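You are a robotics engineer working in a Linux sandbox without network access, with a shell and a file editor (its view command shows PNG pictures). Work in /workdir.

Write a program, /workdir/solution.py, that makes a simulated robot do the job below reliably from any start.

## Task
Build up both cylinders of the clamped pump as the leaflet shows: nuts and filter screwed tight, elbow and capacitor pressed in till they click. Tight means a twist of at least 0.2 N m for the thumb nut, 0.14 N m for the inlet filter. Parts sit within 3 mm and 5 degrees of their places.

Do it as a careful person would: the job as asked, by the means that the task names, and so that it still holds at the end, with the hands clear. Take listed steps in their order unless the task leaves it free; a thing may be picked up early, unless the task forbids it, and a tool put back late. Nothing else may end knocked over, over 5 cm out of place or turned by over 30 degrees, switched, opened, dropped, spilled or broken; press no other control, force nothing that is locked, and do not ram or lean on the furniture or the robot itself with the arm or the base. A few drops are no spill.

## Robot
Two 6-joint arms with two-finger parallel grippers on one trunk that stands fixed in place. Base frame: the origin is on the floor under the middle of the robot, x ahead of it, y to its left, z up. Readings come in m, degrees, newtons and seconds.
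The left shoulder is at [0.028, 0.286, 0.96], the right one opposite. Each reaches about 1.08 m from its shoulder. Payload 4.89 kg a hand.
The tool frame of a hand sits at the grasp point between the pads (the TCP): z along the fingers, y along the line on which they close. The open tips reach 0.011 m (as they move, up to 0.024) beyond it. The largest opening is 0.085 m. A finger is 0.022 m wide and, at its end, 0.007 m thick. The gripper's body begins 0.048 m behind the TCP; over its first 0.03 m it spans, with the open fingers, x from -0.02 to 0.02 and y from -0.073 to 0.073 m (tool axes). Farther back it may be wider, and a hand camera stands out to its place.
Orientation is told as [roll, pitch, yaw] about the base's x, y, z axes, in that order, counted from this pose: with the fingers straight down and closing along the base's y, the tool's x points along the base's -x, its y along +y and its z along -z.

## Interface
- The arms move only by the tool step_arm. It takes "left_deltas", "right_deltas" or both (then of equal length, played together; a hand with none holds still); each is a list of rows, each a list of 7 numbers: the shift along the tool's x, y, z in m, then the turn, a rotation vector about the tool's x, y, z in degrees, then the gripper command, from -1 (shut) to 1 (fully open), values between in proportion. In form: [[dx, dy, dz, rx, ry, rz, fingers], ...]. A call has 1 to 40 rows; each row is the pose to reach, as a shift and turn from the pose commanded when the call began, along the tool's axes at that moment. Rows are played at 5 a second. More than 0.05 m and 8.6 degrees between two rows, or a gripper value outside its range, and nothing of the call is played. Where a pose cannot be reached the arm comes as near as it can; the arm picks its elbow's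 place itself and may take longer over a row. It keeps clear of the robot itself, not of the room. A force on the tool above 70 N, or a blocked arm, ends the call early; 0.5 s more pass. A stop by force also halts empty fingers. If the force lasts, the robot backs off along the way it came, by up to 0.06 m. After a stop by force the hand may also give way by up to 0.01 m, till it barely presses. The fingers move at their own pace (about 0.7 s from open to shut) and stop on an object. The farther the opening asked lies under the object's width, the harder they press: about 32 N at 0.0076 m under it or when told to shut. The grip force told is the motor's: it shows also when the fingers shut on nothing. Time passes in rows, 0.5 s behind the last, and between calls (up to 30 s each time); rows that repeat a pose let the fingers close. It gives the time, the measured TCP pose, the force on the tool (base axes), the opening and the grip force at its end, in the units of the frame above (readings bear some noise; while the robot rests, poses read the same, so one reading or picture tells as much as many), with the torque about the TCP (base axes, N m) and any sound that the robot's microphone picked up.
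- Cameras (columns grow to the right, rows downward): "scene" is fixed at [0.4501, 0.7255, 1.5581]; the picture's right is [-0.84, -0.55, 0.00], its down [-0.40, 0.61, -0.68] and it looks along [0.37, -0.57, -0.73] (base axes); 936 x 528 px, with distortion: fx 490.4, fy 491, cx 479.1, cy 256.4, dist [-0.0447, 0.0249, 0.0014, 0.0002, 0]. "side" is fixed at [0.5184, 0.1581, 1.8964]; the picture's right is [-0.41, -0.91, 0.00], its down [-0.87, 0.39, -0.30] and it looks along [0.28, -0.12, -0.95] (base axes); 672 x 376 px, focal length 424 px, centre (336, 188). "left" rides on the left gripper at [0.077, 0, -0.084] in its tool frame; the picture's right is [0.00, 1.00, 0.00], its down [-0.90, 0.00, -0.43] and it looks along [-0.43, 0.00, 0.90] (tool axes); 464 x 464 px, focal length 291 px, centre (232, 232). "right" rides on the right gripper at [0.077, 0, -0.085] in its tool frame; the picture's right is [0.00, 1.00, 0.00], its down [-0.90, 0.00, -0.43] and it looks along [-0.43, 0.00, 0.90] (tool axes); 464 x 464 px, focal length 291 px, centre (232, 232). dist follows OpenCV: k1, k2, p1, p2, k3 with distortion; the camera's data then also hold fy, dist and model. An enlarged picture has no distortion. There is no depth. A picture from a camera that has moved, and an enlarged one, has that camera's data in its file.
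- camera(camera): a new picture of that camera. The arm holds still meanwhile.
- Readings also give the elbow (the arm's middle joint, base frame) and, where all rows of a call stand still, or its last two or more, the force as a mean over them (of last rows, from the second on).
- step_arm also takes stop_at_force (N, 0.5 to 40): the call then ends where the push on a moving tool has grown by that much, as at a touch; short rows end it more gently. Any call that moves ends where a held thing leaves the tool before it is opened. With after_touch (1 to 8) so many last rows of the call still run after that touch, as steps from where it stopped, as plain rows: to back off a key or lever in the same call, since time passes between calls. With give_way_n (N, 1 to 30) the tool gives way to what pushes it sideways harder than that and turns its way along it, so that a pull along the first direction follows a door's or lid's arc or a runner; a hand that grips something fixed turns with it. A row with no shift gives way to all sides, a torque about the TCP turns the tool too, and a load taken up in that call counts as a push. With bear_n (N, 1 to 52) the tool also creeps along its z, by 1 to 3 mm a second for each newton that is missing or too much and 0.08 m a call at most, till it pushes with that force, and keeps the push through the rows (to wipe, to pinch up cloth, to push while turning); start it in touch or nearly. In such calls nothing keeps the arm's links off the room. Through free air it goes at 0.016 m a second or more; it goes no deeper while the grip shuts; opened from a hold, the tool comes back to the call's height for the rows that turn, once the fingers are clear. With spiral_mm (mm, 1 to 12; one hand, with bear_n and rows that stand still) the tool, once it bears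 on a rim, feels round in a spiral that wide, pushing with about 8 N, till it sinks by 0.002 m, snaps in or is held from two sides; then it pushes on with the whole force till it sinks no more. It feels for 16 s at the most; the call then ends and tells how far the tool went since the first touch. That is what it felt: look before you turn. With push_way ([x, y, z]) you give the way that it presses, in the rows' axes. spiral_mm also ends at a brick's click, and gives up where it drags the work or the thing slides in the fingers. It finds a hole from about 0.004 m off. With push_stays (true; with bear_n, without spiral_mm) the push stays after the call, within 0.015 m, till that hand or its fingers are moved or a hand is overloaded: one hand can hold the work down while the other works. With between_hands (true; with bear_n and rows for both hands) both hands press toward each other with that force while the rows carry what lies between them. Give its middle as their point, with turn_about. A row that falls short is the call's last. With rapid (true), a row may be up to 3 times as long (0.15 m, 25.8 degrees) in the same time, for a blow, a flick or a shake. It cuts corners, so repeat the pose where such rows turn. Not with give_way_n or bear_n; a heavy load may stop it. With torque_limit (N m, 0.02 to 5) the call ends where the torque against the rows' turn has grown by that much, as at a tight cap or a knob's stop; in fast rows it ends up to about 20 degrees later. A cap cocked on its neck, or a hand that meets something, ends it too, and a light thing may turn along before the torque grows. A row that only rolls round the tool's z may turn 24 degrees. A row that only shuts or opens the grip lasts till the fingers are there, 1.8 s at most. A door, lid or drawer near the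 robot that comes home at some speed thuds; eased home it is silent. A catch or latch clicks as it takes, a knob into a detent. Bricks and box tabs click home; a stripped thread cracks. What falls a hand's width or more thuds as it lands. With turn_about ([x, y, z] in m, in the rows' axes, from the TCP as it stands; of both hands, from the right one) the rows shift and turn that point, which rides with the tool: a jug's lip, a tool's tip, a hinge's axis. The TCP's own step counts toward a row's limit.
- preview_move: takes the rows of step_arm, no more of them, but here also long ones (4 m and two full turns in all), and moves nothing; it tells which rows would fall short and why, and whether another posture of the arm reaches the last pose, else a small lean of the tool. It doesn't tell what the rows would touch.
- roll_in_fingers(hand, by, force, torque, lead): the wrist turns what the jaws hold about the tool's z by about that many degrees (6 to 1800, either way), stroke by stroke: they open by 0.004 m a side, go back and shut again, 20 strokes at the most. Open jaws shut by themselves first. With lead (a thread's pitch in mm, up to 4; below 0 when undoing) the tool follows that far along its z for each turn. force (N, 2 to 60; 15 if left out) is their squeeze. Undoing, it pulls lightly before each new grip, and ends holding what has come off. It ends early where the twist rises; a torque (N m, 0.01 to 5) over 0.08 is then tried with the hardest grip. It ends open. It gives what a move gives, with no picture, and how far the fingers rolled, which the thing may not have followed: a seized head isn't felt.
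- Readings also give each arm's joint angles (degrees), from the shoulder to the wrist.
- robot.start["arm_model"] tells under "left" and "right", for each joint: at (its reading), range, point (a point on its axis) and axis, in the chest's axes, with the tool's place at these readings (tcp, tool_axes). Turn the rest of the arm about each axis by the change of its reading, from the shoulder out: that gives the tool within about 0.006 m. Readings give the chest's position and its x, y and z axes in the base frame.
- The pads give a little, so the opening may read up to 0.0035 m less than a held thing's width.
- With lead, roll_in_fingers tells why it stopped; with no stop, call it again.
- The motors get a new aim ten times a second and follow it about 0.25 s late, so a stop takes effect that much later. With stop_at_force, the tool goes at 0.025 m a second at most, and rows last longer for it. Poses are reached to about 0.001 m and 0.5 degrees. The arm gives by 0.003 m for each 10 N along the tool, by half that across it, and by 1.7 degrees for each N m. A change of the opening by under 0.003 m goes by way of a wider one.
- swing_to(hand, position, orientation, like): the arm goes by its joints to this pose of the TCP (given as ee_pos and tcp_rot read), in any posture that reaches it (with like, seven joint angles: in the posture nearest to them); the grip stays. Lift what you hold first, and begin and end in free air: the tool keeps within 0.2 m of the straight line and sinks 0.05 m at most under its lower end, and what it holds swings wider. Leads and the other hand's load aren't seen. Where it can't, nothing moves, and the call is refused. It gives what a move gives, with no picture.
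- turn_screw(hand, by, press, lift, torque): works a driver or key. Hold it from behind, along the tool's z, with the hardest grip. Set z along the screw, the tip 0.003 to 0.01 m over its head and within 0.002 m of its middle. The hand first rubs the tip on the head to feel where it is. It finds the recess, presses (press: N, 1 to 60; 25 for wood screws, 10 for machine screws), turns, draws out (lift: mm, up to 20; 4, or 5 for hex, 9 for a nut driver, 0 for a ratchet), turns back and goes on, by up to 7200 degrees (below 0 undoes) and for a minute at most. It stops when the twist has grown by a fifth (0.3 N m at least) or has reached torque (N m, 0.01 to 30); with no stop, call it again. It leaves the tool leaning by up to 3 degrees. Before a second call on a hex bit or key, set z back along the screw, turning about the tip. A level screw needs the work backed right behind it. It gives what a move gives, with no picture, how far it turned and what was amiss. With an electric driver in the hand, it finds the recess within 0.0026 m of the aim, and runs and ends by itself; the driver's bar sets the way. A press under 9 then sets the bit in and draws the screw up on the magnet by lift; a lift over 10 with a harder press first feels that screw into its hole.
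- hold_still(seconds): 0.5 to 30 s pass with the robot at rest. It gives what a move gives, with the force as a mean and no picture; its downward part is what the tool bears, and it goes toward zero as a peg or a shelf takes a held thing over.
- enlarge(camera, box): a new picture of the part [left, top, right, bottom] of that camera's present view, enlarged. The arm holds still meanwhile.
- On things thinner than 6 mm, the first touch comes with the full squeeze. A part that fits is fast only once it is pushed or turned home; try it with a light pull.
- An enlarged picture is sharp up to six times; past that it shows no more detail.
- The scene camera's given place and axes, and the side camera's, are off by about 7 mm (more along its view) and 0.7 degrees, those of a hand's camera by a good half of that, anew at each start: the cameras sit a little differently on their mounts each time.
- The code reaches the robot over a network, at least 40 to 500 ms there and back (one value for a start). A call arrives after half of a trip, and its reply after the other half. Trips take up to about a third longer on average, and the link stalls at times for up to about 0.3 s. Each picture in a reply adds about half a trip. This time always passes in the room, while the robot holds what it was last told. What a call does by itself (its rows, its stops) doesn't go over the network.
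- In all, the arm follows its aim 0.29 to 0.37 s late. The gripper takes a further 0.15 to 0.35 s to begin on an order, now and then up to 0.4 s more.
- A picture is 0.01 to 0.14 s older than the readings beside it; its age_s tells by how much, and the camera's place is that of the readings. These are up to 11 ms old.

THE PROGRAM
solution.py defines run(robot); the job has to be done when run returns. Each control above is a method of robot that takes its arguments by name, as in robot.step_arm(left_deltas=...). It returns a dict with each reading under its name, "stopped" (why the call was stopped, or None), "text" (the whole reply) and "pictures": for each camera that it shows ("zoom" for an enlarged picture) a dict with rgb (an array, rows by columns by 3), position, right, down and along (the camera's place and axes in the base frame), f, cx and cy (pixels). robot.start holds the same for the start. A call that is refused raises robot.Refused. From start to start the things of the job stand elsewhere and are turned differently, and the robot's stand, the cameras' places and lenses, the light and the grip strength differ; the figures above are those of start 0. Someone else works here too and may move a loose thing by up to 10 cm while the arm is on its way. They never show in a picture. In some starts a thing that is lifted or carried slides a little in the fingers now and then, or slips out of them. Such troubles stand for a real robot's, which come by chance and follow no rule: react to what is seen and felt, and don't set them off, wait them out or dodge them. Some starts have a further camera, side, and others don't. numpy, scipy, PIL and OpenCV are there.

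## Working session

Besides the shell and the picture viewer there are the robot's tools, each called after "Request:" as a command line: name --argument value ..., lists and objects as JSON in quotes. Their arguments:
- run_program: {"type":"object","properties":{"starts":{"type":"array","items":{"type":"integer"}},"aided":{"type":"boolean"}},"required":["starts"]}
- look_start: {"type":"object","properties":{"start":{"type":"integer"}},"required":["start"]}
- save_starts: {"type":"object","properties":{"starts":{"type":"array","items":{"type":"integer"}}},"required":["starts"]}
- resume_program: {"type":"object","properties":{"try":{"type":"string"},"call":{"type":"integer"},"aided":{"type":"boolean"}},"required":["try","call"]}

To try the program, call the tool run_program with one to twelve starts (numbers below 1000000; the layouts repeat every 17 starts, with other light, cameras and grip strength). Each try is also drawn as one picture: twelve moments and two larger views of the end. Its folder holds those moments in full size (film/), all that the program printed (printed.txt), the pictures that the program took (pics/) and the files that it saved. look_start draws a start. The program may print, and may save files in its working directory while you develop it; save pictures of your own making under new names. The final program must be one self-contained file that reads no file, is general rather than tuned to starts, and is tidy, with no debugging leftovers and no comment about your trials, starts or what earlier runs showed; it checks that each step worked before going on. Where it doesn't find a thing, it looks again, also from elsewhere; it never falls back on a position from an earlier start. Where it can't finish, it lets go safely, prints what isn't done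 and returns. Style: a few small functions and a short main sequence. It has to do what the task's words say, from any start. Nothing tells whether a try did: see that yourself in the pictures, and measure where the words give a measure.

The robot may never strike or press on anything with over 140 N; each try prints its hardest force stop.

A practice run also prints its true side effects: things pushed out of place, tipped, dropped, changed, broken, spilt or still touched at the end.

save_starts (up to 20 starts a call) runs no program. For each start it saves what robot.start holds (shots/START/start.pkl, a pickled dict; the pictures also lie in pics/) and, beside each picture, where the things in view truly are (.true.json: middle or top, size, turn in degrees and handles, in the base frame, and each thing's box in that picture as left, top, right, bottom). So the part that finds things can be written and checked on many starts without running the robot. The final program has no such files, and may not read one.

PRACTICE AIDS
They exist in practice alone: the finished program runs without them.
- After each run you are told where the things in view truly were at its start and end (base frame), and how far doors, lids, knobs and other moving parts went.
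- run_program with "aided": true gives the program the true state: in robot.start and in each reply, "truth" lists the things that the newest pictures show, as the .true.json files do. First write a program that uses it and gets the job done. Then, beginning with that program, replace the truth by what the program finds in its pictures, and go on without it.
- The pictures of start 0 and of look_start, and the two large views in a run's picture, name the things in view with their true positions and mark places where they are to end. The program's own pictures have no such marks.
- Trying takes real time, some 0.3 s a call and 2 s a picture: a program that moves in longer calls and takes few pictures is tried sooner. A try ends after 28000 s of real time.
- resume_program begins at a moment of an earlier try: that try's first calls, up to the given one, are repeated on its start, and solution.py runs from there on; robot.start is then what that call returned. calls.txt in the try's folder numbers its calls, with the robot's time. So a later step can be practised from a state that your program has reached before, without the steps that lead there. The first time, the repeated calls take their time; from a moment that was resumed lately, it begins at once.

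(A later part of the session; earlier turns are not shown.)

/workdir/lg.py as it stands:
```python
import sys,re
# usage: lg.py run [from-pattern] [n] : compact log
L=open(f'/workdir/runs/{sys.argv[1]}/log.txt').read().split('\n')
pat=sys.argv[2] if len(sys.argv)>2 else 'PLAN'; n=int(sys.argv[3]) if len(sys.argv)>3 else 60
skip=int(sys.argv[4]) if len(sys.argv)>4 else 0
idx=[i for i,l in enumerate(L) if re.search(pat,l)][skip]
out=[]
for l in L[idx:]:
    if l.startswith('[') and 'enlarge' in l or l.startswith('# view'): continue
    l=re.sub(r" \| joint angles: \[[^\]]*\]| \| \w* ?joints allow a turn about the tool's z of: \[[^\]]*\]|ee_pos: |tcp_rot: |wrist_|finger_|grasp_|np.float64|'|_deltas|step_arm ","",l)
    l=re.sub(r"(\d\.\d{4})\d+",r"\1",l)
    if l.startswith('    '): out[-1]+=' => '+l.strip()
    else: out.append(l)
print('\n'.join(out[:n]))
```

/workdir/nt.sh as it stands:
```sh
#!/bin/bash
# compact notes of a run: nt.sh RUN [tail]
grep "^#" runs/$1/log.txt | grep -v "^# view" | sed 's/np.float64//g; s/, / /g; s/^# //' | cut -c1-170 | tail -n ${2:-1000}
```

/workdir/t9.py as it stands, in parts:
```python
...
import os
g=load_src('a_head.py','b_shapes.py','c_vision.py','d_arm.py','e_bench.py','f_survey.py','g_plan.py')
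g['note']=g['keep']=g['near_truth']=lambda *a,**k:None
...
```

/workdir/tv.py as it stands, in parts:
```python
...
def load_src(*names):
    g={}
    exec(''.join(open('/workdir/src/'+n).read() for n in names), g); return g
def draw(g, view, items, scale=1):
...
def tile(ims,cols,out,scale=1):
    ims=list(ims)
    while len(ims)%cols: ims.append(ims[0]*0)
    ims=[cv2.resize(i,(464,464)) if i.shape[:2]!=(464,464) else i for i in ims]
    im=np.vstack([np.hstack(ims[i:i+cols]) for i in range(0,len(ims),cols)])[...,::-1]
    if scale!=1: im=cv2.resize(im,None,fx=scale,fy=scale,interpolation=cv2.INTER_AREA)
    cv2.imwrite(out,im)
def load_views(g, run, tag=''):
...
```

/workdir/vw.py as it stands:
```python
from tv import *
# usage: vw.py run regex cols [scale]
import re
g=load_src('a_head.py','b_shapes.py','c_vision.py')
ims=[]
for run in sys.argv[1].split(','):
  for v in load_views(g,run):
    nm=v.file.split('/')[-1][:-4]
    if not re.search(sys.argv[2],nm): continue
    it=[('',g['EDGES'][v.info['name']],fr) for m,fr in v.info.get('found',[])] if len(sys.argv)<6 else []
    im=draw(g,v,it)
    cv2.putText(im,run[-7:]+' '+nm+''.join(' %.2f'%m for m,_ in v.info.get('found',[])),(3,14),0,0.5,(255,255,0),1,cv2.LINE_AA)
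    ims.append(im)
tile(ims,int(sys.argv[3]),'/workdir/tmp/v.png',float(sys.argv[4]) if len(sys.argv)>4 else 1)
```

```bash
cd /workdir; ls runs | tail -8; for r in runs/021_*; do echo $r; ls $r | head -30 | tr '\n' ' '; done; free -g; df -h . | tail -1; ./nt.sh 021_start1001 | cut -c1-150 | head -150
```

```text
019_start7
020_start7
021_start0
021_start10
021_start1001
021_start1015
021_start12
021_start8
runs/021_start0
log.txt pics printed.txt solution.py state_00_57.pkl state_01_85.pkl state_02_110.pkl state_03_139.pkl state_04_161.pkl state_05_199.pkl state_06_226.pkl state_07_252.pkl state_08_312.pkl state_09_342.pkl state_10_365.pkl state_11_395.pkl state_12_422.pkl state_13_500.pkl state_99_57.pkl views runs/021_start10
log.txt pics printed.txt solution.py state_00_52.pkl state_01_77.pkl state_02_101.pkl state_03_127.pkl state_04_150.pkl state_05_176.pkl state_06_201.pkl state_07_224.pkl state_08_251.pkl state_09_277.pkl state_10_303.pkl state_11_329.pkl state_12_359.pkl state_13_386.pkl state_14_418.pkl state_99_52.pkl views runs/021_start1001
calls.txt film film.png log.txt pics printed.txt solution.py state_00_75.pkl state_01_99.pkl state_02_124.pkl state_03_149.pkl state_04_172.pkl state_05_197.pkl state_06_224.pkl state_99_54.pkl views runs/021_start1015
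log.txt pics printed.txt solution.py state_00_168.pkl state_01_196.pkl state_02_221.pkl state_03_246.pkl state_04_271.pkl state_05_308.pkl state_06_333.pkl state_07_360.pkl state_08_384.pkl state_09_413.pkl state_10_441.pkl state_11_466.pkl state_12_492.pkl state_13_521.pkl state_99_54.pkl views runs/021_start12
log.txt pics printed.txt solution.py state_00_146.pkl state_01_176.pkl state_02_199.pkl state_03_244.pkl state_04_270.pkl state_05_298.pkl state_06_321.pkl state_07_346.pkl state_08_368.pkl state_09_395.pkl state_10_418.pkl state_11_444.pkl state_12_468.pkl state_13_496.pkl state_99_55.pkl views runs/021_start8
log.txt pics printed.txt solution.py state_00_53.pkl state_01_79.pkl state_02_103.pkl state_03_130.pkl state_04_157.pkl state_05_183.pkl state_06_206.pkl state_07_235.pkl state_08_260.pkl state_09_286.pkl state_10_312.pkl state_11_340.pkl state_12_366.pkl state_13_394.pkl state_14_424.pkl state_15_451.pkl state_99_53.pkl views                total        used        free      shared  buff/cache   available
Mem:               3           0           3           0           0           3
Swap:              0           0           0
/dev/vda        252G  3.0G   79G   4% /
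touch [0.8851 0.1295 0.2944]
calibrate right 6 rms 0.1246 max 0.38 [1.9494 1.2632 1.7458 0.497 -0.4908 0.3032 1.1668 -4.0084 -0.0147]
calibrate left 6 rms 0.1265 max 0.4727 [2.3255 -1.9457 -0.2154 0.3628 -0.3361 0.0206 1.0215 -3.879 -0.0026]
pump [0.79 -0.15 0.7201] -0.1028
find elbow ((0.79) [0.3 0.9 0.0] (1.0)) ((0.23) [34.5 24.6 -0.0] (-179.9))
known 20
PLAN nut right 9.9 STOP lean 7 8 [0.882 -0.091 0.72] tilt 0 0 146.7
find nut ((0.69) [-0.4 -0.5 0.0] (-0.0)) ((0.2) [11.1 -9.9 -0.0] (0.0))
near [1.0 1.0]
in hand nut 0.6883 [-0.2 0.1 0.0 -0.4 0.0 -0.0] TRUE [0 0 0] t1
in hand nut 0.7605 [-0.1 -0.1 -0.0 0.3 0.0 0.0] TRUE [0 0 0] t1
done [1.0 1.0] [-0.1 -1.1 0.0 0.0 -0.0 -0.0] TRUE [0 0 0] t0
PLAN capacitor right 0.7 seat lean 8 8 [0.936 -0.104 0.72] tilt 0 0 212.6
find capacitor ((0.99) [-0.5 1.2 -0.0] (0.0)) ((0.2) [-9.1 -6.8 -0.0] (0.0))
near [0.96 0.83]
in hand capacitor 0.7943 [-0.5 0.8 0.2 0.5 -0.3 -0.0] 
in hand capacitor 0.7761 [-0.0 0.4 0.1 0.5 -0.0 -0.0] 
at [0.5 -0.3 75.1 0.4 0.3 0.1] [0.1 0.6 -1.5] []
at [0.0 0.1 20.3 -0.3 0.0 0.0] [0.0 0.1 -0.2] []
at [0.3 0.9 16.9 -0.2 0.1 0.0] [1.3 0.3 -1.2] []
at [-0.7 1.3 -0.8 0.2 0.0 0.1] [2.7 2.61 2.44] ['snap']
done [1.0 0.97] [-0.1 -0.2 -0.2 -0.1 -0.0 0.0] 
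PLAN sleeve right 0.6 seat lean 0 0 [0.62 -0.167 0.72] tilt 0 0 257.8
find sleeve ((1.0) [-0.3 1.1 -0.0] (0.0))
near [0.98 1.0]
in hand sleeve 0.7146 [-0.5 -0.3 -0.1 -0.2 -0.1 -0.0] TRUE [1 -1 0] t0
in hand sleeve 0.7161 [-0.1 0.0 -0.1 -0.0 0.0 0.0] TRUE [0 -1 -1] t0
at [1.4 -0.7 87.5 -0.2 -0.1 0.0] [0.6 0.0 -1.2] ['snap']
at [0.2 0.2 32.2 -0.2 -0.1 0.1] [0.7 0.3 -0.5] ['snap']
at [-0.1 0.3 -0.3 -0.3 -0.0 0.1] [-1.9 1.8 0.5] []
at [-0.1 0.3 -0.3 -0.3 -0.0 0.1] [-1.9 1.8 0.5] []
done [0.65 0.91] [0.0 0.1 -0.2 -0.1 0.0 -0.0] TRUE [0 0 0] t0
PLAN sleeve right 0.6 seat lean 0 0 [0.633 -0.313 0.72] tilt 0 0 301.1
find sleeve ((0.99) [-0.0 1.0 -0.0] (-0.0))
near [0.97 1.0]
in hand sleeve 0.8529 [-0.5 -0.5 -0.1 -0.2 -0.0 -0.0] TRUE [0 -1 0] t0
in hand sleeve 0.8506 [-0.1 0.1 -0.1 0.1 -0.0 -0.0] TRUE [0 -1 0] t1
at [-0.1 -1.0 88.7 -0.0 0.1 0.0] [0.3 0.0 -0.6] []
at [-0.3 -0.2 31.9 -0.0 0.1 0.0] [0.2 -0.9 -1.4] []
at [0.3 0.1 24.7 -0.0 0.2 0.0] [-0.7 0.2 -0.9] []
at [-0.9 0.7 -0.2 -0.1 -0.5 -1.0] [0.63 1.06 6.16] []
done [0.52 0.83] [-0.6 0.6 -0.1 -0.1 -0.0 0.0] TRUE [0 1 0] t0
PLAN plate right 0.5 seat lean 0 0 [0.729 0.051 0.72] tilt 0 0 359.1
find plate ((0.96) [0.7 0.8 0.0] (-0.3)) ((0.31) [-5.8 20.3 -0.1] (0.2))
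near [1.0 1.0 1.0]
in hand plate 0.9103 [-0.6 -0.4 -0.1 -0.2 -0.1 0.1] TRUE [-1 -1 0] t0
in hand plate 0.8773 [-0.0 0.1 -0.0 0.1 -0.0 0.0] TRUE [0 -1 0] t0
at [0.5 -1.3 55.2 -0.0 -0.1 -0.2] [0.3 0.3 -1.5] []
at [-0.0 0.2 43.1 -0.0 -0.1 0.3] [-0.07 0.09 -1.37] []
at [-0.1 -1.0 40.0 0.1 -0.1 0.2] [-0.5 1.4 -0.4] []
at [-0.2 -0.9 -0.4 -0.4 -0.4 0.3] [0.37 0.24 5.25] []
done [0.96 0.8 1.0] [0.3 -1.1 0.0 -0.0 -0.0 0.2] TRUE [-1 0 0] t0
PLAN plate right 0.4 seat lean 0 0 [0.661 -0.419 0.72] tilt 0 0 416.8
find plate ((0.98) [-0.5 1.5 0.1] (-0.1)) ((0.3) [10.7 -15.3 0.0] (-0.1))
near [1.0 1.0 1.0]
in hand plate 0.8895 [-0.6 -0.2 -0.1 -0.4 -0.0 0.0] TRUE [0 -1 -1] t0
in hand plate 0.9051 [-0.0 0.1 -0.1 -0.0 -0.0 -0.0] TRUE [0 0 0] t1
at [-1.8 0.4 55.2 0.2 -0.2 -0.2] [-0.5 0.5 -1.1] []
at [0.1 0.3 44.2 -0.2 -0.0 -0.2] [0.3 -0.1 -0.9] []
at [1.2 -0.5 41.4 -0.3 0.1 -0.2] [0.6 0.3 0.7] []
at [0.0 -0.3 0.1 0.0 -0.2 0.2] [-0.29 -0.11 3.31] []
done [0.96 0.88 1.0] [0.4 -0.2 -0.0 -0.1 -0.0 0.1] TRUE [0 0 0] t0
PLAN reed right 0.5 seat lean 0 0 [0.84 -0.445 0.741] tilt 0 0 460.2
find reed ((0.99) [0.1 1.9 -0.0] (-0.1)) ((0.2) [5.7 -6.9 -0.0] (0.1))
near [1.0 1.0]
in hand reed 0.6956 [-0.6 -0.2 -0.0 0.1 0.0 0.0] TRUE [0 -1 0] t2
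in hand reed 0.7211 [-0.0 -0.0 0.0 0.2 -0.0 -0.0] TRUE [0 -1 0] t2
at [0.6 0.7 41.5 0.4 0.1 0.1] [-0.3 0.4 0.0] []
at [-0.7 0.1 11.1 -0.1 0.0 -0.3] [0.2 0.9 0.4] []
at [0.2 1.0 4.6 -0.0 0.0 -0.3] [-0.27 0.01 -0.11] []
at [0.2 1.0 4.6 -0.0 0.0 -0.3] [-0.27 0.01 -0.11] []
done [1.0 0.8] [0.5 0.5 -0.0 0.0 0.0 0.0] TRUE [1 0 0] t0
PLAN reed left 4.5 seat lean 30 30 [0.887 0.146 0.741] tilt 0 0 106.1
find reed ((0.86) [0.4 0.8 -0.0] (-0.1)) ((0.21) [-0.7 10.7 0.0] (-0.1))
near [1.0 0.81]
in hand reed 0.4137 [-0.1 -5.5 -6.3 -32.5 -0.0 -0.0] TRUE [4 1 6] t1
TROUBLE the reed lies askew in the fingers
done [0.76 1.0] [-0.2 -3.4 -0.1 0.0 -0.0 -0.5] TRUE [0 1 -4] t0
examine reed 1.12 [0.6296 -0.0902 0.7201] tilt 0.0 low 0.0 TRUE [0 0 0] t0
PLAN reed right 0.7 seat lean 0 0 [0.63 -0.09 0.72] tilt 0 0 507.0
find reed ((1.0) [-0.2 -0.0 -0.0] (-0.1)) ((0.15) [-16.6 19.0 -0.0] (1.0))
near [1.0 1.0]
TROUBLE the fingers have no hold on the reed
done [1.0 1.0] [1.3 -0.6 -0.0 -0.0 0.0 -0.2] TRUE [1 0 0] t0
PLAN reed right 0.9 seat lean 8 8 [0.629 -0.09 0.72] tilt 0 0 587.0
find reed ((1.0) [0.9 0.3 0.0] (-0.4)) ((0.19) [8.3 6.9 -0.0] (-0.4))
near [1.0 1.0]
TROUBLE the fingers have no hold on the reed
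done [0.0 0.03] [-0.0 0.3 0.0 -0.0 0.0 -0.0] TRUE [4 3 0] t0
examine reed 0.9615 [0.634 -0.0869 0.7205] tilt 0.0 low 0.0004 TRUE [0 0 0] t0
PLAN reed right 1.1 seat lean 15 15 [0.634 -0.087 0.72] tilt 0 0 619.3
find reed ((0.98) [0.3 -0.0 -0.0] (-0.1)) ((0.2) [10.2 3.0 -0.0] (-0.2))
near [1.0 1.0]
in hand reed 0.5127 [-0.5 -0.0 -0.0 -0.1 -0.0 -0.0] TRUE [0 0 0] t0
TROUBLE the right arm did not arrive (stopped in row 19 (right hand): the held thing left the tool; the commanded pose is now the measured one)
done [0.0 0.0] [-0.0 0.0 0.0 0.0 0.0 -0.0] TRUE [4 131 -44] t0
examine reed 0.2366 [0.8543 -0.2713 0.7201] tilt 0.0 low -0.0 TRUE [-63 186 166] t0
guess reed 0.3779 [0.8382 -0.152 0.7381] tilt 0.0
guess reed 0.3559 [0.8425 -0.1491 0.7201] tilt 0.0
guess reed 0.2784 [0.6911 -0.272 0.7201] tilt 0.0
guess reed 0.5978 [0.7914 -0.0915 0.9151] tilt 0.0
examine reed 0.3691 [0.7907 -0.0851 0.8972] tilt 0.0 low 0.1771 TRUE [0 0 -11] t0
guess reed 0.4344 [0.7914 -0.07 0.8201] tilt 0.0
examine reed 0.2517 [0.7784 -0.0368 0.8046] tilt 0.0 low 0.0846 TRUE [13 -48 82] t0
guess reed 0.3843 [0.7914 -0.0629 0.7901] tilt 0.0
guess reed 0.5223 [0.7825 -0.2377 0.7201] tilt 0.0
examine reed 0.2842 [0.815 -0.2129 0.7201] tilt 0.0 low 0.0 TRUE [-24 128 166] t0
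guess reed 0.5145 [0.7786 -0.2396 0.7381] tilt 0.0
guess reed 0.4687 [0.8192 -0.2396 0.7381] tilt 0.0
examine reed 0.2821 [0.8523 -0.2437 0.7201] tilt 0.0 low 0.0 TRUE [-61 159 166] t0
guess reed 0.3365 [0.7311 -0.1605 0.7201] tilt 0.0
guess reed 0.3258 [0.7253 -0.1577 0.7381] tilt 0.0
guess reed 0.3216 [0.9025 -0.2205 0.7201] tilt 0.0
guess reed 0.4985 [0.7757 -0.0986 0.9151] tilt 0.0
guess reed 0.4835 [0.9057 -0.1058 0.9151] tilt 0.0
examine reed 0.2173 [0.9244 -0.0255 0.7201] tilt 0.0 low 0.0 TRUE [-133 -60 166] t0
guess reed 0.429 [0.8143 -0.0672 0.8451] tilt 0.0
examine reed 0.2027 [0.8398 -0.0936 0.8351] tilt 0.0 low 0.1151 TRUE [-49 9 51] t0
guess reed 0.5589 [0.8385 -0.2358 0.7201] tilt 0.0
examine reed 0.3084 [0.8376 -0.2204 0.7201] tilt 0.0 low -0.0 TRUE [-47 135 166] t0
guess reed 0.4814 [0.7998 -0.2396 0.7381] tilt 0.0
guess reed 0.4743 [0.823 -0.2396 0.7381] tilt 0.0
guess reed 0.489 [0.7475 -0.2363 0.7201] tilt 0.0
examine reed 0.2266 [0.7413 -0.1957 0.7201] tilt 0.0 low -0.0 TRUE [50 111 166] t0
guess reed 0.4607 [0.7553 -0.2382 0.7381] tilt 0.0
guess reed 0.4387 [0.7843 -0.2382 0.7201] tilt 0.0
guess reed 0.4358 [0.7876 -0.2331 0.7201] tilt 0.0
guess reed 0.4329 [0.7896 -0.2408 0.7381] tilt 0.0
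guess reed 0.3788 [0.7819 -0.2215 0.7201] tilt 0.0
guess reed 0.3475 [0.74 -0.1535 0.7381] tilt 0.0
guess reed 0.3465 [0.7342 -0.1458 0.7201] tilt 0.0
guess reed 0.343 [0.7458 -0.1535 0.7201] tilt 0.0
guess reed 0.5222 [0.781 -0.0601 0.7381] tilt 0.0
examine reed 0.2287 [0.7929 -0.1081 0.7201] tilt 0.0 low 0.0 TRUE [-2 23 166] t0
guess reed 0.4988 [0.8139 -0.062 0.7381] tilt 0.0
not arrived [0.004 0.0022 0.0028 -0.0077 0.2374 0.1626]
examine reed 0.2942 [0.7987 -0.0846 0.7201] tilt 0.0 low 0.0 TRUE [-8 0 166] t0
guess reed 0.4809 [0.8177 -0.064 0.7201] tilt 0.0
not arrived [-0.0013 -0.0054 0.0009 -0.0395 -0.3064 0.1064]
guess reed 0.5529 [1.0963 -0.0288 0.7381] tilt 0.0
not arrived [-0.0024 -0.0036 -0.0035 0.1 -0.0001 -0.1]
examine reed 0.274 [1.1077 -0.0583 0.7201] tilt 0.0 low 0.0 TRUE [-317 -27 166] t0
guess reed 0.5431 [1.1021 -0.023 0.7201] tilt 0.0
guess reed 0.5 [1.106 -0.0172 0.7381] tilt 0.0
guess reed 0.5513 [1.1016 -0.0393 0.7381] tilt 0.0
guess reed 0.539 [1.1113 -0.0335 0.7381] tilt 0.0
guess reed 0.5283 [1.1093 -0.0413 0.7201] tilt 0.0
examine reed 0.2447 [1.1194 -0.0375 0.7201] tilt 0.0 low -0.0 TRUE [-328 -48 166] t0
guess reed 0.3307 [0.7859 -0.2345 0.7381] tilt 0.0
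guess reed 0.2803 [0.6313 -0.2306 0.7201] tilt 0.0
```

```bash
cd /workdir && for r in runs/021_*; do echo "== $r $(stat -c %y $r/log.txt | cut -c12-19) $(stat -c %y $r/printed.txt | cut -c12-19)"; tail -n 2 $r/log.txt | cut -c1-220; cat $r/printed.txt | tail -8 | cut -c1-200; done; dmesg 2>/dev/null | tail -5; nproc
```

```text
== runs/021_start0 21:54:37 21:47:48
# in hand nut 0.875 [-0.1, -0.0, 0.0, 0.3, -0.0, -0.0] TRUE [0, -1, 0] t1
# at [-1.5, 0.8, 20.7, 0.4, -0.2, 0.0] [-0.8, -1.1, -0.4] []
trying again: the plate is no longer under the hand
trying again: the right arm did not arrive (stopped in row 21 (right hand): the held thing left the tool; the commanded pose is now the measured one)
trying again: the right arm did not arrive (stopped in row 10 (right hand): the held thing left the tool; the commanded pose is now the measured one)
trying again: the right arm did not arrive (stopped in row 12 (right hand): the held thing left the tool; the commanded pose is now the measured one)
== runs/021_start10 21:53:18 21:27:08
# at [-0.4, -1.6, 2.1, -1.1, -1.3, -139.1] [0.39, -0.66, -0.19] []
# turns 5.3889 2.0652
== runs/021_start1001 21:46:19 21:46:15
    clock: 1026.0 | ee_pos: [0.478, 0.6211, 1.0984] | tcp_rot: [-0.2, -0.2, -0.1] | wrist_force: [0.1, 0.0, 0.6] | torque: [-0.03, -0.03, 0.03] | finger_gap: 0.0219 | grasp_force: 0.0 | joint angles: [-42.6, -6.2, 0.0, 1
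# END 6 1026.0 1018.0
trying again: the reed lies askew in the fingers
trying again: the fingers have no hold on the reed
trying again: the fingers have no hold on the reed
trying again: the right arm did not arrive (stopped in row 19 (right hand): the held thing left the tool; the commanded pose is now the measured one)
the reed was not found; not put on: reed, keeper, keeper, gasket, gasket, inlet head, outlet head, nut, nut, nut, nut, elbow, filter, pipe
== runs/021_start1015 21:54:35 21:41:45
# view 133 hand nut
# in hand nut 0.8438 [-0.2, -0.1, 0.0, 0.5, -0.0, -0.0] TRUE [0, -1, -1] t0
trying again: the filter did not come up with the hand
trying again: the right arm did not arrive (stopped in row 17 (right hand): the held thing left the tool; the commanded pose is now the measured one)
trying again: the plate did not go down
== runs/021_start12 21:53:54 21:37:23
# at [-0.2, -0.9, 3.8, -1.1, -2.9, -161.0] [0.79, 0.56, -0.04] []
# turns 2.9444 3.8179
trying again: the elbow has slid too far in the fingers
trying again: the sleeve is no longer under the hand
== runs/021_start8 21:54:36 21:26:26
[467] step_arm {'right_deltas': '1 rows, last [-0.0001, -0.0004, 0.0001, -0.0047, 0.09, -0.0033, -1.0]'}
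    clock: 1194.7 | ee_pos: [0.7742, -0.1645, 0.9596] | tcp_rot: [0.1, 0.3, 0.0] | wrist_force: [-0.3, -0.6, -0.7] | torque: [0.01, -0.01, -0.01] | finger_gap: 0.0248 | grasp_force: 40.8 | joint angles: [9.5, 38.8, 0.0, 
2
```

```bash
cd /workdir && cat > tr.sh <<'EOF'
#!/bin/bash
# the attempts of a run that met trouble, and the ones right after: tr.sh RUN
./nt.sh $1 | awk '/^PLAN/{if(bad||after)printf "%s",buf; after=bad; bad=0; buf=""} /TROUBLE|^examine|GAVE/{bad=1} !/^at|^guess|^turns/{sub(/ \(\(0\.[0-4][0-9]*\) .*/,""); buf=buf substr($0,1,125) "\n"} END{if(bad||after)printf "%s",buf}'
EOF
chmod +x tr.sh; for r in 021_start0 021_start12; do echo "=== $r"; ./tr.sh $r; done
```

```text
=== 021_start0
PLAN plate left 1.1 seat lean 0 0 [0.621 0.337 0.72] tilt 0 0 296.5
find plate ((0.98) [-0.2 0.0 -0.1] (-0.1))
near [0.01 0.0 0.0]
TROUBLE the plate is no longer under the hand
done [0.0 0.0 0.0] [0.0 0.0 0.0 -0.0 0.0 -0.0] TRUE [73 -51 1] t0
examine plate 0.8254 [0.6931 0.2862 0.7199] tilt 0.0001 low -0.0 TRUE [1 0 1] t0
PLAN plate left 0.7 seat lean 0 0 [0.693 0.286 0.72] tilt 0 0 432.5
find plate ((0.98) [0.4 -0.0 -0.1] (-0.1))
near [1.0 1.0 1.0]
in hand plate 0.9412 [-0.1 -0.5 -0.1 -0.0 -0.1 -0.1] TRUE [0 0 1] t0
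in hand plate 0.935 [-0.0 0.1 -0.0 0.0 -0.0 -0.0] TRUE [1 0 1] t0
done [0.94 0.78 1.0] [-0.3 0.4 -0.1 -0.2 0.0 -0.1] TRUE [1 0 1] t0
PLAN keeper right 0.4 seat lean 0 0 [0.89 -0.238 0.741] tilt 0 0 585.3
find keeper ((0.88) [-0.1 0.2 0.0] (0.8))
near [0.9 0.98]
in hand keeper 0.6852 [-0.4 0.1 -0.0 -0.1 -0.0 -0.0] TRUE [0 -1 0] t0
TROUBLE the right arm did not arrive (stopped in row 21 (right hand): the held thing left the tool; the commanded pose is now
done [0.0 0.0] [-0.0 0.0 0.0 0.0 0.0 -0.0] TRUE [19 -64 -201] t0
examine keeper 0.2266 [0.799 -0.0942 0.9354] tilt 96.3172 low 0.2036 TRUE [49 -27 -202] t0
examine keeper 0.9073 [0.8481 -0.1178 0.7314] tilt 0.0 low 0.0115 TRUE [0 0 -2] t0
PLAN keeper left 0.6 seat lean 0 0 [0.88 0.266 0.741] tilt 0 0 542.2
find keeper ((0.86) [0.9 -0.2 0.0] (-1.2))
near [0.88 0.95]
in hand keeper 0.8253 [-0.1 0.1 -0.0 -0.2 -0.0 -0.0] TRUE [0 -1 0] t0
in hand keeper 0.8942 [-0.0 -0.0 -0.0 -0.3 -0.0 0.0] TRUE [0 0 0] t0
done [0.77 1.0] [0.6 0.8 0.0 -0.0 0.0 0.3] TRUE [1 0 1] t0
PLAN outlet head right 1.2 seat lean 0 0 [0.76 -0.449 0.72] tilt 0 0 845.4
find outlet head ((0.67) [-0.2 -0.0 -0.0] (0.1))
near [0.76 0.89 1.0 0.78]
in hand outlet head 0.6671 [0.3 0.3 -0.1 -0.1 -0.0 -0.1] TRUE [0 0 1] t0
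TROUBLE the right arm did not arrive (stopped in row 10 (right hand): the held thing left the tool; the commanded pose is now
done [0.02 0.0 0.0 0.0] [0.0 -0.7 0.0 0.0 -0.0 -0.0] TRUE [-18 -73 -43] t0
examine outlet head 0.6797 [0.753 -0.3827 0.7199] tilt 0.0001 low 0.0 TRUE [0 0 0] t0
examine outlet head 0.9411 [0.7532 -0.3827 0.7199] tilt 0.0001 low -0.0 TRUE [0 0 0] t0
PLAN outlet head right 0.7 seat lean 0 0 [0.753 -0.383 0.72] tilt 0 0 1036.1
find outlet head ((0.73) [-0.5 0.4 -0.1] (0.2))
near [0.96 1.0 1.0 0.91]
in hand outlet head 0.7174 [0.3 0.3 -0.1 0.3 0.0 0.0] TRUE [1 0 0] t0
TROUBLE the right arm did not arrive (stopped in row 12 (right hand): the held thing left the tool; the commanded pose is now
done [0.0 0.0 0.0 0.02] [0.0 0.1 -0.0 -0.0 0.0 0.0] TRUE [-4 -75 -56] t0
examine outlet head 0.5467 [0.7671 -0.2939 0.7199] tilt 0.0 low 0.0 TRUE [0 0 0] t0
examine outlet head 0.9174 [0.7673 -0.2935 0.7199] tilt 0.0 low 0.0 TRUE [0 0 0] t0
PLAN outlet head right 0.5 seat lean 0 0 [0.767 -0.294 0.72] tilt 0 0 1107.5
find outlet head ((0.76) [-0.4 0.0 -0.1] (0.1))
near [1.0 0.87 1.0 0.84]
in hand outlet head 0.6203 [0.3 0.2 -0.0 0.6 0.0 0.1] TRUE [0 0 1] t0
in hand outlet head 0.6657 [0.1 -0.0 -0.0 0.2 -0.0 0.1] TRUE [0 -1 1] t1
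done [0.73 0.58 1.0 0.22] [0.6 -0.5 -0.0 0.1 -0.0 0.3] TRUE [1 1 0] t0
=== 021_start12
PLAN elbow left 9.2 STOP lean 15 15 [0.931 0.031 0.72] tilt 0 0 112.3
find elbow
near [0.7 0.64]
in hand elbow 0.6696 [-0.1 12.4 -5.4 22.7 -0.0 0.0] 
TROUBLE the elbow has slid too far in the fingers
done [0.0 0.11] [-1.2 -1.3 0.0 0.0 -0.0 0.6] 
examine elbow 0.5302 [0.6443 0.1365 0.7282] tilt 90.0 low 0.0 
examine elbow 0.5146 [0.6442 0.1366 0.7282] tilt 90.0 low 0.0 
examine elbow 0.5251 [0.6443 0.1363 0.7293] tilt 90.0 low 0.0012 
PLAN capacitor right 1.2 seat lean 15 15 [0.989 -0.165 0.72] tilt 0 0 246.7
find capacitor ((0.98) [0.1 0.3 -0.0] (0.0))
near [1.0 0.9]
in hand capacitor 0.6241 [-0.1 1.2 0.4 0.5 -0.0 0.0] 
in hand capacitor 0.5854 [-0.0 0.3 0.1 0.4 0.0 -0.0] 
done [1.0 0.97] [0.2 -0.1 -0.1 -0.1 -0.0 0.0] 
PLAN sleeve right 0.6 seat lean 0 0 [0.636 -0.223 0.72] tilt 0 0 528.0
find sleeve ((0.99) [0.6 -0.1 0.0] (0.0))
near [0.05 0.0]
TROUBLE the sleeve is no longer under the hand
done [0.0 0.0] [0.0 0.0 0.0 -0.0 0.0 0.0] TRUE [-12 -94 0] t0
examine sleeve 0.1255 [0.6052 -0.1843 0.7452] tilt 90.0 low 0.0 TRUE [20 -116 -8] t0
examine sleeve 1.0966 [0.6256 -0.3174 0.7202] tilt 0.0001 low -0.0 TRUE [-1 0 0] t0
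PLAN sleeve right 0.6 seat lean 0 0 [0.626 -0.317 0.72] tilt 0 0 558.4
find sleeve ((0.98) [-0.0 -0.1 0.0] (0.0))
near [0.98 1.0]
in hand sleeve 0.7139 [-0.1 0.1 -0.0 0.1 -0.1 -0.0] TRUE [-1 0 0] t0
in hand sleeve 0.7447 [-0.0 0.0 -0.0 0.0 -0.0 -0.0] TRUE [0 0 0] t0
done [0.48 0.88] [0.0 -0.6 -0.0 -0.0 -0.0 0.0] TRUE [-1 0 0] t0
```

```bash
cd /workdir && for r in 021_start1015 021_start8 021_start10; do echo "=== $r"; ./tr.sh $r; done
```

```text
=== 021_start1015
PLAN filter right 6.4 STOP lean 15 15 [0.978 -0.098 0.72] tilt 0 0 138.0
find filter ((0.81) [0.5 -0.4 0.1] (-0.0))
near [1.0 1.0]
TROUBLE the filter did not come up with the hand
done [0.0 0.01] [-0.3 0.0 0.0 0.0 -0.0 0.0] 
examine filter 0.9766 [0.978 -0.0975 0.7207] tilt 0.7872 low 0.0006 
PLAN nut right 8.5 STOP lean 37 38 [0.937 -0.013 0.72] tilt 0 0 195.7
find nut ((0.91) [-0.6 1.0 0.0] (-0.0))
near [1.0 1.0]
in hand nut 0.7668 [-0.2 -0.0 -0.0 0.1 0.0 -0.0] TRUE [0 -1 0] t0
TROUBLE the right arm did not arrive (stopped in row 17 (right hand): the held thing left the tool; the commanded pose is now
done [0.0 0.0] [0.0 0.0 0.0 -0.0 0.0 -0.0] TRUE [30 61 -144] t0
examine nut 0.2337 [0.8567 -0.1578 0.8529] tilt 0.0 low 0.1328 TRUE [50 79 -133] t0
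examine nut 1.12 [0.9064 -0.0793 0.7201] tilt 0.0001 low 0.0 TRUE [1 0 0] t0
PLAN elbow left 9.1 STOP lean 15 15 [0.932 0.03 0.72] tilt 0 0 117.1
find elbow
near [1.0 0.66]
in hand elbow 0.6936 [0.2 11.5 -4.9 22.4 0.1 0.0] 
in hand elbow 0.5531 [0.1 0.1 -0.1 -0.7 0.0 -0.0] 
done [0.0 0.02] [-0.2 -0.9 -0.0 0.0 -0.0 0.2] 
examine elbow 0.4412 [0.6257 0.0435 0.7281] tilt 90.0 low -0.0 
examine elbow 0.4783 [0.6257 0.0411 0.7281] tilt 90.0 low 0.0 
examine elbow 0.4509 [0.6262 0.0415 0.7269] tilt 87.7634 low -0.0019 
examine elbow 0.5096 [0.6255 0.0435 0.7279] tilt 89.5093 low -0.0006 
examine elbow 0.3503 [0.773 -0.1671 0.7319] tilt 0.0 low 0.0119 
PLAN capacitor right 1.2 seat lean 15 15 [0.989 -0.164 0.72] tilt 0 0 281.6
find capacitor ((0.96) [0.2 -0.2 0.1] (-0.0))
near [0.96 0.87]
in hand capacitor 0.6459 [-0.4 0.6 0.2 0.7 -0.2 0.0] 
in hand capacitor 0.6134 [-0.0 0.3 0.1 0.4 -0.0 -0.0] 
done [1.0 0.97] [0.1 -0.0 -0.1 -0.1 -0.0 0.0] 
PLAN plate left 1.2 seat lean 8 8 [0.792 0.466 0.72] tilt 0 0 508.0
find plate ((0.98) [0.3 0.9 0.1] (0.1))
near [1.0 1.0 0.98]
in hand plate 0.8791 [-0.2 -0.4 -0.1 -0.2 -0.0 -0.0] TRUE [0 1 0] t0
in hand plate 0.972 [-0.0 0.5 -3.0 0.4 -0.0 -0.0] TRUE [0 0 0] t0
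in hand plate 0.9659 [-0.0 -0.0 0.0 -0.0 0.0 0.0] TRUE [0 0 1] t0
TROUBLE the plate did not go down
done [0.7 0.44 1.0] [-0.3 -1.2 -0.2 -0.1 0.0 0.2] TRUE [0 0 -2] t0
PLAN reed left 0.3 seat lean 0 0 [0.882 0.259 0.741] tilt 0 0 767.4
find reed ((1.0) [-0.3 0.8 -0.0] (0.1))
near [1.0 1.0]
in hand reed 0.5508 [-0.2 -0.1 -0.0 -0.1 0.0 -0.0] TRUE [0 0 0] t1
in hand reed 0.6732 [-0.0 0.1 0.0 0.1 0.0 0.0] TRUE [0 0 1] t1
done [1.0 0.79] [-0.4 -0.5 -0.0 0.0 -0.0 0.2] TRUE [0 0 0] t0
=== 021_start8
=== 021_start10
```

```bash
cd /workdir && sed -i "s/g\['EDGES'\]\[v.info\['name'\]\]/g['edges_of'](v.info['name'],fr,v)/; s/for m,fr in v.info.get('found',\[\])\] if/for m,fr in v.info.get('found',[]) if fr is not None] if/" vw.py && ls runs/021_start1001/views | grep reed | head -20 | tr '\n' ' '; ls runs/021_start12/views | grep elbow | tr '\n' ' '; ls runs/021_start1015/views | grep -E "elbow|filter" | tr '\n' ' '; echo; python lg.py 021_start1001 "PLAN reed right 0.7" 16 | cut -c1-330; python lg.py 021_start1001 "PLAN reed right 1.1" 20 | cut -c1-330 | tail -12;  python lg.py 021_start1015 "PLAN filter right 6.4" 14 | cut -c1-400 | tail -6; ./nt.sh 021_start1015 | grep -A14 "PLAN plate left 1.2"
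```

```text
052_spot_reed.pkl 053_near_reed.pkl 054_hand_reed.pkl 055_hand_reed.pkl 056_done_reed.pkl 057_spot_reed.pkl 058_near_reed.pkl 059_hand_reed.pkl 061_done_reed.pkl 062_examine_reed.pkl 063_examine_reed.pkl 064_spot_reed.pkl 065_near_reed.pkl 067_done_reed.pkl 068_spot_reed.pkl 069_near_reed.pkl 071_done_reed.pkl 072_examine_reed.pkl 073_examine_reed.pkl 074_spot_reed.pkl 021_doubt_elbow.pkl 032_spot_elbow.pkl 033_near_elbow.pkl 034_hand_elbow.pkl 036_done_elbow.pkl 037_examine_elbow.pkl 038_examine_elbow.pkl 039_track_elbow.pkl 040_examine_elbow.pkl 041_examine_elbow.pkl 042_examine_elbow.pkl 043_examine_elbow.pkl 044_track_elbow.pkl 045_track_elbow.pkl 046_track_elbow.pkl 047_track_elbow.pkl 048_track_elbow.pkl 049_track_elbow.pkl 050_track_elbow.pkl 022_spot_filter.pkl 023_near_filter.pkl 025_done_filter.pkl 026_examine_filter.pkl 027_examine_filter.pkl 038_spot_elbow.pkl 039_near_elbow.pkl 040_hand_elbow.pkl 041_hand_elbow.pkl 042_done_elbow.pkl 043_examine_elbow.pkl 044_examine_elbow.pkl 045_track_elbow.pkl 046_examine_elbow.pkl 047_examine_elbow.pkl 048_examine_elbow.pkl 049_examine_elbow.pkl 050_track_elbow.pkl 051_track_elbow.pkl 052_track_elbow.pkl 053_track_elbow.pkl 054_track_elbow.pkl 055_track_elbow.pkl 056_examine_elbow.pkl 057_examine_elbow.pkl 058_track_elbow.pkl 059_track_elbow.pkl 060_examine_elbow.pkl 061_examine_elbow.pkl 
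# PLAN reed right 0.7 seat lean 0 0 [0.63, -0.09, 0.72] tilt 0 0 507.0
[252] {left: 19 rows, last [0.4535, 0.4358, -0.3647, -6.6992, 19.1185, -41.1363, -0.4824]} => clock: 569.9 | [0.4837, 0.6218, 1.0986] | [-0.2, -0.2, -0.2] | force: [-0.7, -0.5, 0.3] | torque: [-0.01, -0.01, -0.02] | gap: 0.0219 | force: 0.0
[253] {right: 18 rows, last [-0.151, 0.5294, 0.2687, -0.0904, -0.0718, 49.8935, -0.4824]} => clock: 574.4 | [0.6271, -0.0889, 0.828] | [-0.3, 0.0, -49.7] | force: [0.0, -0.1, -1.0] | torque: [0.03, 0.03, 0.01] | gap: 0.0214 | force: 0.1
# find reed ((1.0), [-0.2, -0.0, -0.0], (-0.1)) ((0.15), [-16.6, 19.0, -0.0], (1.0))
[255] {right: 8 rows, last [-0.0006, 0.0003, 0.0749, -0.15, 0.0002, 0.1499, -0.4824]} => clock: 577.1 | [0.6289, -0.0896, 0.7546] | [-0.2, -0.1, -49.7] | force: [0.4, 0.0, -0.2] | torque: [0.02, -0.04, -0.04] | gap: 0.0214 | force: 0.1
# near [1.0, 1.0]
[257] {right: 5 rows, last [-0.0008, 0.0, 0.0141, -0.0, 0.0, 0.0, -0.4824], stop_at_force: 5} => clock: 579.1 | [0.6293, -0.0895, 0.7441] | [-0.1, 0.0, -49.7] | force: [0.0, 0.0, 1.6] | torque: [0.0, 0.0, 0.01] | gap: 0.0214 | force: 0.0 | stopped in row 5 (right hand): the force on the tool changed by as much as was asked; the 
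[258] {right: 1 rows, last [0.0, 0.0, -0.0, -0.0, 0.0, -0.0, -1.0]} => clock: 580.6 | [0.6293, -0.0896, 0.745] | [-0.1, 0.0, -49.7] | force: [0.4, 0.3, 2.7] | mean force: [-0.6, -0.11, 2.4] | torque: [0.0, -0.02, 0.02] | gap: 0.0001 | force: 21.5
# TROUBLE the fingers have no hold on the reed
[259] camera {camera: scene} => taken
[260] {right: 4 rows, last [0.0, 0.0, -0.0, -0.0, 0.0, -0.0, -1.0]} => clock: 582.5 | [0.6293, -0.0896, 0.745] | [-0.1, 0.0, -49.7] | force: [-0.9, -0.7, 3.1] | mean force: [-0.55, -0.39, 2.76] | torque: [0.02, -0.01, 0.0] | gap: 0.0001 | force: 22.2
[261] {right: 1 rows, last [0.0, 0.0, -0.0, -0.0, 0.0, -0.0, -0.4824]} => clock: 583.9 | [0.6291, -0.0895, 0.744] | [-0.1, 0.0, -49.7] | force: [-0.4, 0.3, -0.2] | mean force: [-0.3, 0.18, 1.26] | torque: [0.03, 0.0, 0.03] | gap: 0.022 | force: 0.0
[262] {right: 5 rows, last [-0.0, 0.0, -0.035, -0.0, 0.0, -0.0, -0.4824]} => clock: 585.7 | [0.6298, -0.0898, 0.78] | [-0.1, 0.0, -49.7] | force: [0.6, -0.1, 0.3] | torque: [-0.01, -0.01, -0.04] | gap: 0.022 | force: 0.1
[263] {right: 2 rows, last [-0.0, -0.0, -0.055, -0.0, 0.0, 0.0, -0.4824]} => clock: 587.0 | [0.6303, -0.0892, 0.8361] | [-0.1, -0.1, -49.7] | force: [0.6, 0.1, 0.5] | torque: [-0.03, 0.0, 0.01] | gap: 0.022 | force: 0.1
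# done [1.0, 1.0] [1.3, -0.6, -0.0, -0.0, 0.0, -0.2] TRUE [1, 0, 0] t0
# PLAN reed right 0.9 seat lean 8 8 [0.629, -0.09, 0.72] tilt 0 0 587.0
[290] {right: 8 rows, last [-0.0112, -0.0, -0.0419, 0.0, 0.0, -0.0, -1.0], stop_at_force: 12} => clock: 642.6 | [0.631, -0.0816, 0.7891] | [0.1, -14.8, -56.6] | force: [0.2, -0.2, 0.0] | torque: [-0.01, 0.01, -0.03] | gap: 0.0137 | force: 32.2
# in hand reed 0.5127 [-0.5, -0.0, -0.0, -0.1, -0.0, -0.0] TRUE [0, 0, 0] t0
[292] {right: 19 rows, last [-0.2321, 0.055, -0.1117, -14.6803, -0.0625, -54.6427, -1.0]} => clock: 648.4 | [0.7823, -0.2167, 0.957] | [-0.1, -15.1, -0.8] | force: [-0.2, 0.3, 0.2] | torque: [-0.04, -0.02, -0.02] | gap: 0.0 | force: 26.1 | stopped in row 19 (right hand): the held thing left the tool; the commanded pose is now th
# TROUBLE the right arm did not arrive (stopped in row 19 (right hand): the held thing left the tool; the commanded pose is now the measured one)
[293] camera {camera: scene} => taken
[294] {right: 4 rows, last [-0.0, 0.0, -0.0, 0.0, -0.0, 0.0, -1.0]} => clock: 650.3 | [0.7822, -0.2166, 0.9568] | [-0.1, -15.1, -0.9] | force: [0.3, -0.2, -0.9] | mean force: [-0.01, -0.03, 0.19] | torque: [0.01, 0.0, -0.03] | gap: 0.0 | force: 25.7 | heard: thud
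[295] {right: 1 rows, last [-0.0, 0.0, -0.0, 0.0, -0.0, 0.0, -0.4824]} => clock: 652.0 | [0.7822, -0.2166, 0.9568] | [-0.1, -15.1, -0.9] | force: [-0.7, 0.5, -0.3] | mean force: [0.1, 0.07, 0.24] | torque: [-0.01, 0.0, 0.0] | gap: 0.022 | force: 0.1
[296] {right: 5 rows, last [-0.0091, -0.0, -0.0338, -0.0, 0.0, 0.0, -0.4824]} => clock: 653.8 | [0.7821, -0.2168, 0.9918] | [0.0, -15.1, -0.9] | force: [0.2, 0.0, 0.5] | torque: [0.0, -0.01, 0.01] | gap: 0.022 | force: 0.2
[297] {right: 2 rows, last [-0.0143, -0.0001, -0.0531, 0.0, -0.0, -0.0, -0.4824]} => clock: 655.0 | [0.7834, -0.216, 1.0462] | [-0.1, -15.1, -0.9] | force: [0.3, -0.1, -0.9] | torque: [0.01, 0.01, 0.01] | gap: 0.022 | force: 0.0
# done [0.0, 0.0] [-0.0, 0.0, 0.0, 0.0, 0.0, -0.0] TRUE [4, 131, -44] t0
[299] {right: 17 rows, last [0.0049, 0.0537, -0.0626, -5.6474, 16.1252, -117.0224, -0.4824]} => clock: 659.6 | [0.7624, -0.1626, 1.1058] | [0.6, 9.7, 116.0] | force: [0.3, 0.2, -0.9] | torque: [0.0, -0.01, 0.03] | gap: 0.022 | force: 0.0
[301] {right: 16 rows, last [0.0542, 0.0371, 0.0034, 9.0973, -22.6713, 100.2977, -0.4824]} => clock: 663.9 | [0.7512, -0.2271, 1.1111] | [0.5, -20.1, 16.0] | force: [-0.4, -0.2, 0.8] | torque: [-0.02, -0.03, -0.04] | gap: 0.022 | force: 0.1
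[62] {right: 1 rows, last [0.0009, -0.0006, -0.0002, -0.0, 0.0, -0.0, -0.0588]} => clock: 166.6 | [0.9746, -0.0981, 0.7683] | [-0.2, -15.1, -0.1] | force: [0.3, 0.6, -0.5] | torque: [-0.04, -0.01, 0.01] | gap: 0.0404 | force: 0.0
[63] {right: 1 rows, last [0.0009, -0.0006, -0.0002, -0.0, 0.0, -0.0, -0.0588]} => clock: 167.7 | [0.9728, -0.0993, 0.7692] | [-0.2, -15.1, -0.1] | force: [0.5, -0.5, 0.4] | torque: [0.02, 0.01, 0.01] | gap: 0.0404 | force: 0.1
[64] {right: 1 rows, last [-0.0006, 0.0006, 0.0012, -0.0, 0.0, -0.0, -0.0588]} => clock: 168.7 | [0.9738, -0.0986, 0.7671] | [-0.2, -15.1, -0.1] | force: [0.2, 0.1, 0.0] | torque: [-0.01, 0.0, 0.03] | gap: 0.0404 | force: 0.1
[65] {right: 1 rows, last [-0.0, -0.0, -0.0, 0.0, -0.0, -0.0, -1.0]} => clock: 170.3 | [0.974, -0.0988, 0.7674] | [0.1, -14.9, -0.2] | force: [0.2, 0.8, -1.2] | mean force: [0.2, 0.03, 0.17] | torque: [0.01, 0.0, -0.04] | gap: 0.0319 | force: 38.1
[66] {right: 16 rows, last [-0.019, -0.0017, -0.0893, -0.0, 0.0, 0.0, -1.0], stop_at_force: 12} => clock: 174.6 | [0.9741, -0.0989, 0.812] | [0.1, -14.8, -0.2] | force: [0.3, -0.9, -1.6] | torque: [0.01, 0.01, -0.03] | gap: 0.0001 | force: 26.1 | stopped in row 10 (right hand): the held thing left the tool; the commanded pose is now the measured one
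# TROUBLE the filter did not come up with the hand
PLAN plate left 1.2 seat lean 8 8 [0.792 0.466 0.72] tilt 0 0 508.0
find plate ((0.98) [0.3 0.9 0.1] (0.1)) ((0.19) [34.7 33.4 -0.0] (0.4))
near [1.0 1.0 0.98]
in hand plate 0.8791 [-0.2 -0.4 -0.1 -0.2 -0.0 -0.0] TRUE [0 1 0] t0
in hand plate 0.972 [-0.0 0.5 -3.0 0.4 -0.0 -0.0] TRUE [0 0 0] t0
in hand plate 0.9659 [-0.0 -0.0 0.0 -0.0 0.0 0.0] TRUE [0 0 1] t0
at [0.2 -0.9 55.9 0.3 -0.0 0.1] [0.1 -0.8 -1.9] []
at [-0.4 0.0 42.8 0.3 -0.0 0.1] [0.0 0.4 -1.6] []
at [0.1 0.5 2.3 0.4 -0.0 0.1] [-0.5 -0.2 0.6] []
at [-0.2 -0.6 2.2 0.6 -0.2 -0.3] [-0.27 0.46 6.43] []
TROUBLE the plate did not go down
done [0.7 0.44 1.0] [-0.3 -1.2 -0.2 -0.1 0.0 0.2] TRUE [0 0 -2] t0
PLAN reed left 0.3 seat lean 0 0 [0.882 0.259 0.741] tilt 0 0 767.4
find reed ((1.0) [-0.3 0.8 -0.0] (0.1)) ((0.2) [-1.5 11.0 -0.0] (0.5))
near [1.0 1.0]
```

```bash
cd /workdir && cat > vs.py <<'EOF'
from tv import *
# usage: vs.py cols scale run:num,num ...
g=load_src('a_head.py','b_shapes.py','c_vision.py')
ims=[]
for a in sys.argv[3:]:
    run,nums=a.split(':')
    for n in nums.split(','):
        raw=n.endswith('x'); n=n.rstrip('x')
        import glob
        f=glob.glob(f'runs/{run}/views/{int(n):03d}_*')[0].split('/')[-1][:-4]
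        v=[v for v in load_views(g,run,f) ][0]
        found=[(m,fr) for m,fr in v.info.get('found',[]) if fr is not None]
        im=draw(g,v,[] if raw else [('',g['edges_of'](v.info['name'],fr,v),fr) for m,fr in found])
        if im.shape[0]!=464: im=cv2.resize(im[:,200:728],(464,464))
        cv2.putText(im,run[-7:]+' '+f+''.join(' %.2f'%m for m,_ in found),(3,14),0,0.5,(255,255,0),1,cv2.LINE_AA)
        ims.append(im)
tile(ims,int(sys.argv[1]),'/workdir/tmp/v.png',float(sys.argv[2]))
EOF
python vs.py 4 1 021_start1001:58,59,59x,76x 021_start12:32,33,34,37 021_start1015:40x,42x,43,23; python lg.py 021_start1015 "PLAN plate left 1.2" 40 | grep -A8 "at \[0.1, 0.5, 2.3" | cut -c1-420; ./nt.sh 021_start1015 | grep -B6 -A1 "PLAN reed left 0.3" | head -3
```

```text
# at [0.1, 0.5, 2.3, 0.4, -0.0, 0.1] [-0.5, -0.2, 0.6] []
[298] {left: 3 rows, last [-0.0, 0.0, -0.0, -0.0, -0.0, 0.0, -1.0], bear_n: 10, spiral_mm: 3, push_way: [0.1281, -0.0007, 0.9917]} => clock: 752.9 | [0.787, -0.1156, 0.9046] | [-0.2, -8.0, -0.4] | force: [0.9, -0.6, 1.4] | mean force: [-0.27, 0.46, 6.43] | torque: [0.0, 0.02, 0.03] | gap: 0.0562 | force: 37.3 | the left tool went since the first touch: [-0.001, 0.0007, 0.0] | stopped in row 3 (left hand): it sank and
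# at [-0.2, -0.6, 2.2, 0.6, -0.2, -0.3] [-0.27, 0.46, 6.43] []
# TROUBLE the plate did not go down
[300] camera {camera: scene} => taken
[301] {left: 4 rows, last [-0.0, -0.0, -0.0, 0.0, 0.0, -0.0, -1.0]} => clock: 755.2 | [0.787, -0.1156, 0.9047] | [-0.2, -8.0, -0.4] | force: [-0.3, -0.2, 0.7] | mean force: [0.5, -0.7, -0.02] | torque: [0.03, -0.01, 0.03] | gap: 0.0562 | force: 36.8
[302] {left: 16 rows, last [-0.011, -0.0003, -0.0783, -0.0, 0.0, 0.0, -1.0], stop_at_force: 12} => clock: 758.5 | [0.7873, -0.1153, 0.9239] | [-0.3, -8.2, -0.4] | force: [0.1, 0.2, -1.3] | torque: [-0.01, -0.04, -0.03] | gap: 0.0562 | force: 37.4 | stopped in row 7 (left hand): the force on the tool changed by as much as was asked; the commanded pose now lies on the rows line, as far along as the tool got
[303] {left: 4 rows, last [-0.0, 0.0, -0.0, -0.0, -0.0, 0.0, -1.0]} => clock: 760.1 | [0.787, -0.1153, 0.9213] | [-0.2, -8.0, -0.4] | force: [0.3, -0.4, -1.1] | mean force: [0.18, -0.2, -1.22] | torque: [0.06, -0.02, -0.01] | gap: 0.0562 | force: 37.1
[304] {left: 21 rows, last [0.0058, 0.0001, 0.0414, -0.0, 0.0, 0.0, -1.0], stop_at_force: 2.5} => clock: 763.0 | [0.787, -0.1159, 0.9046] | [-0.1, -8.0, -0.5] | force: [0.3, 0.4, -0.1] | torque: [0.03, 0.01, -0.01] | gap: 0.0562 | force: 37.1 | stopped in row 11 (left hand): the force on the tool changed by as much as was asked; the commanded pose now lies on the rows line, as far along as the tool got
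at [0.2 -0.9 55.9 0.3 -0.0 0.1] [0.1 -0.8 -1.9] []
at [-0.4 0.0 42.8 0.3 -0.0 0.1] [0.0 0.4 -1.6] []
at [0.1 0.5 2.3 0.4 -0.0 0.1] [-0.5 -0.2 0.6] []
```

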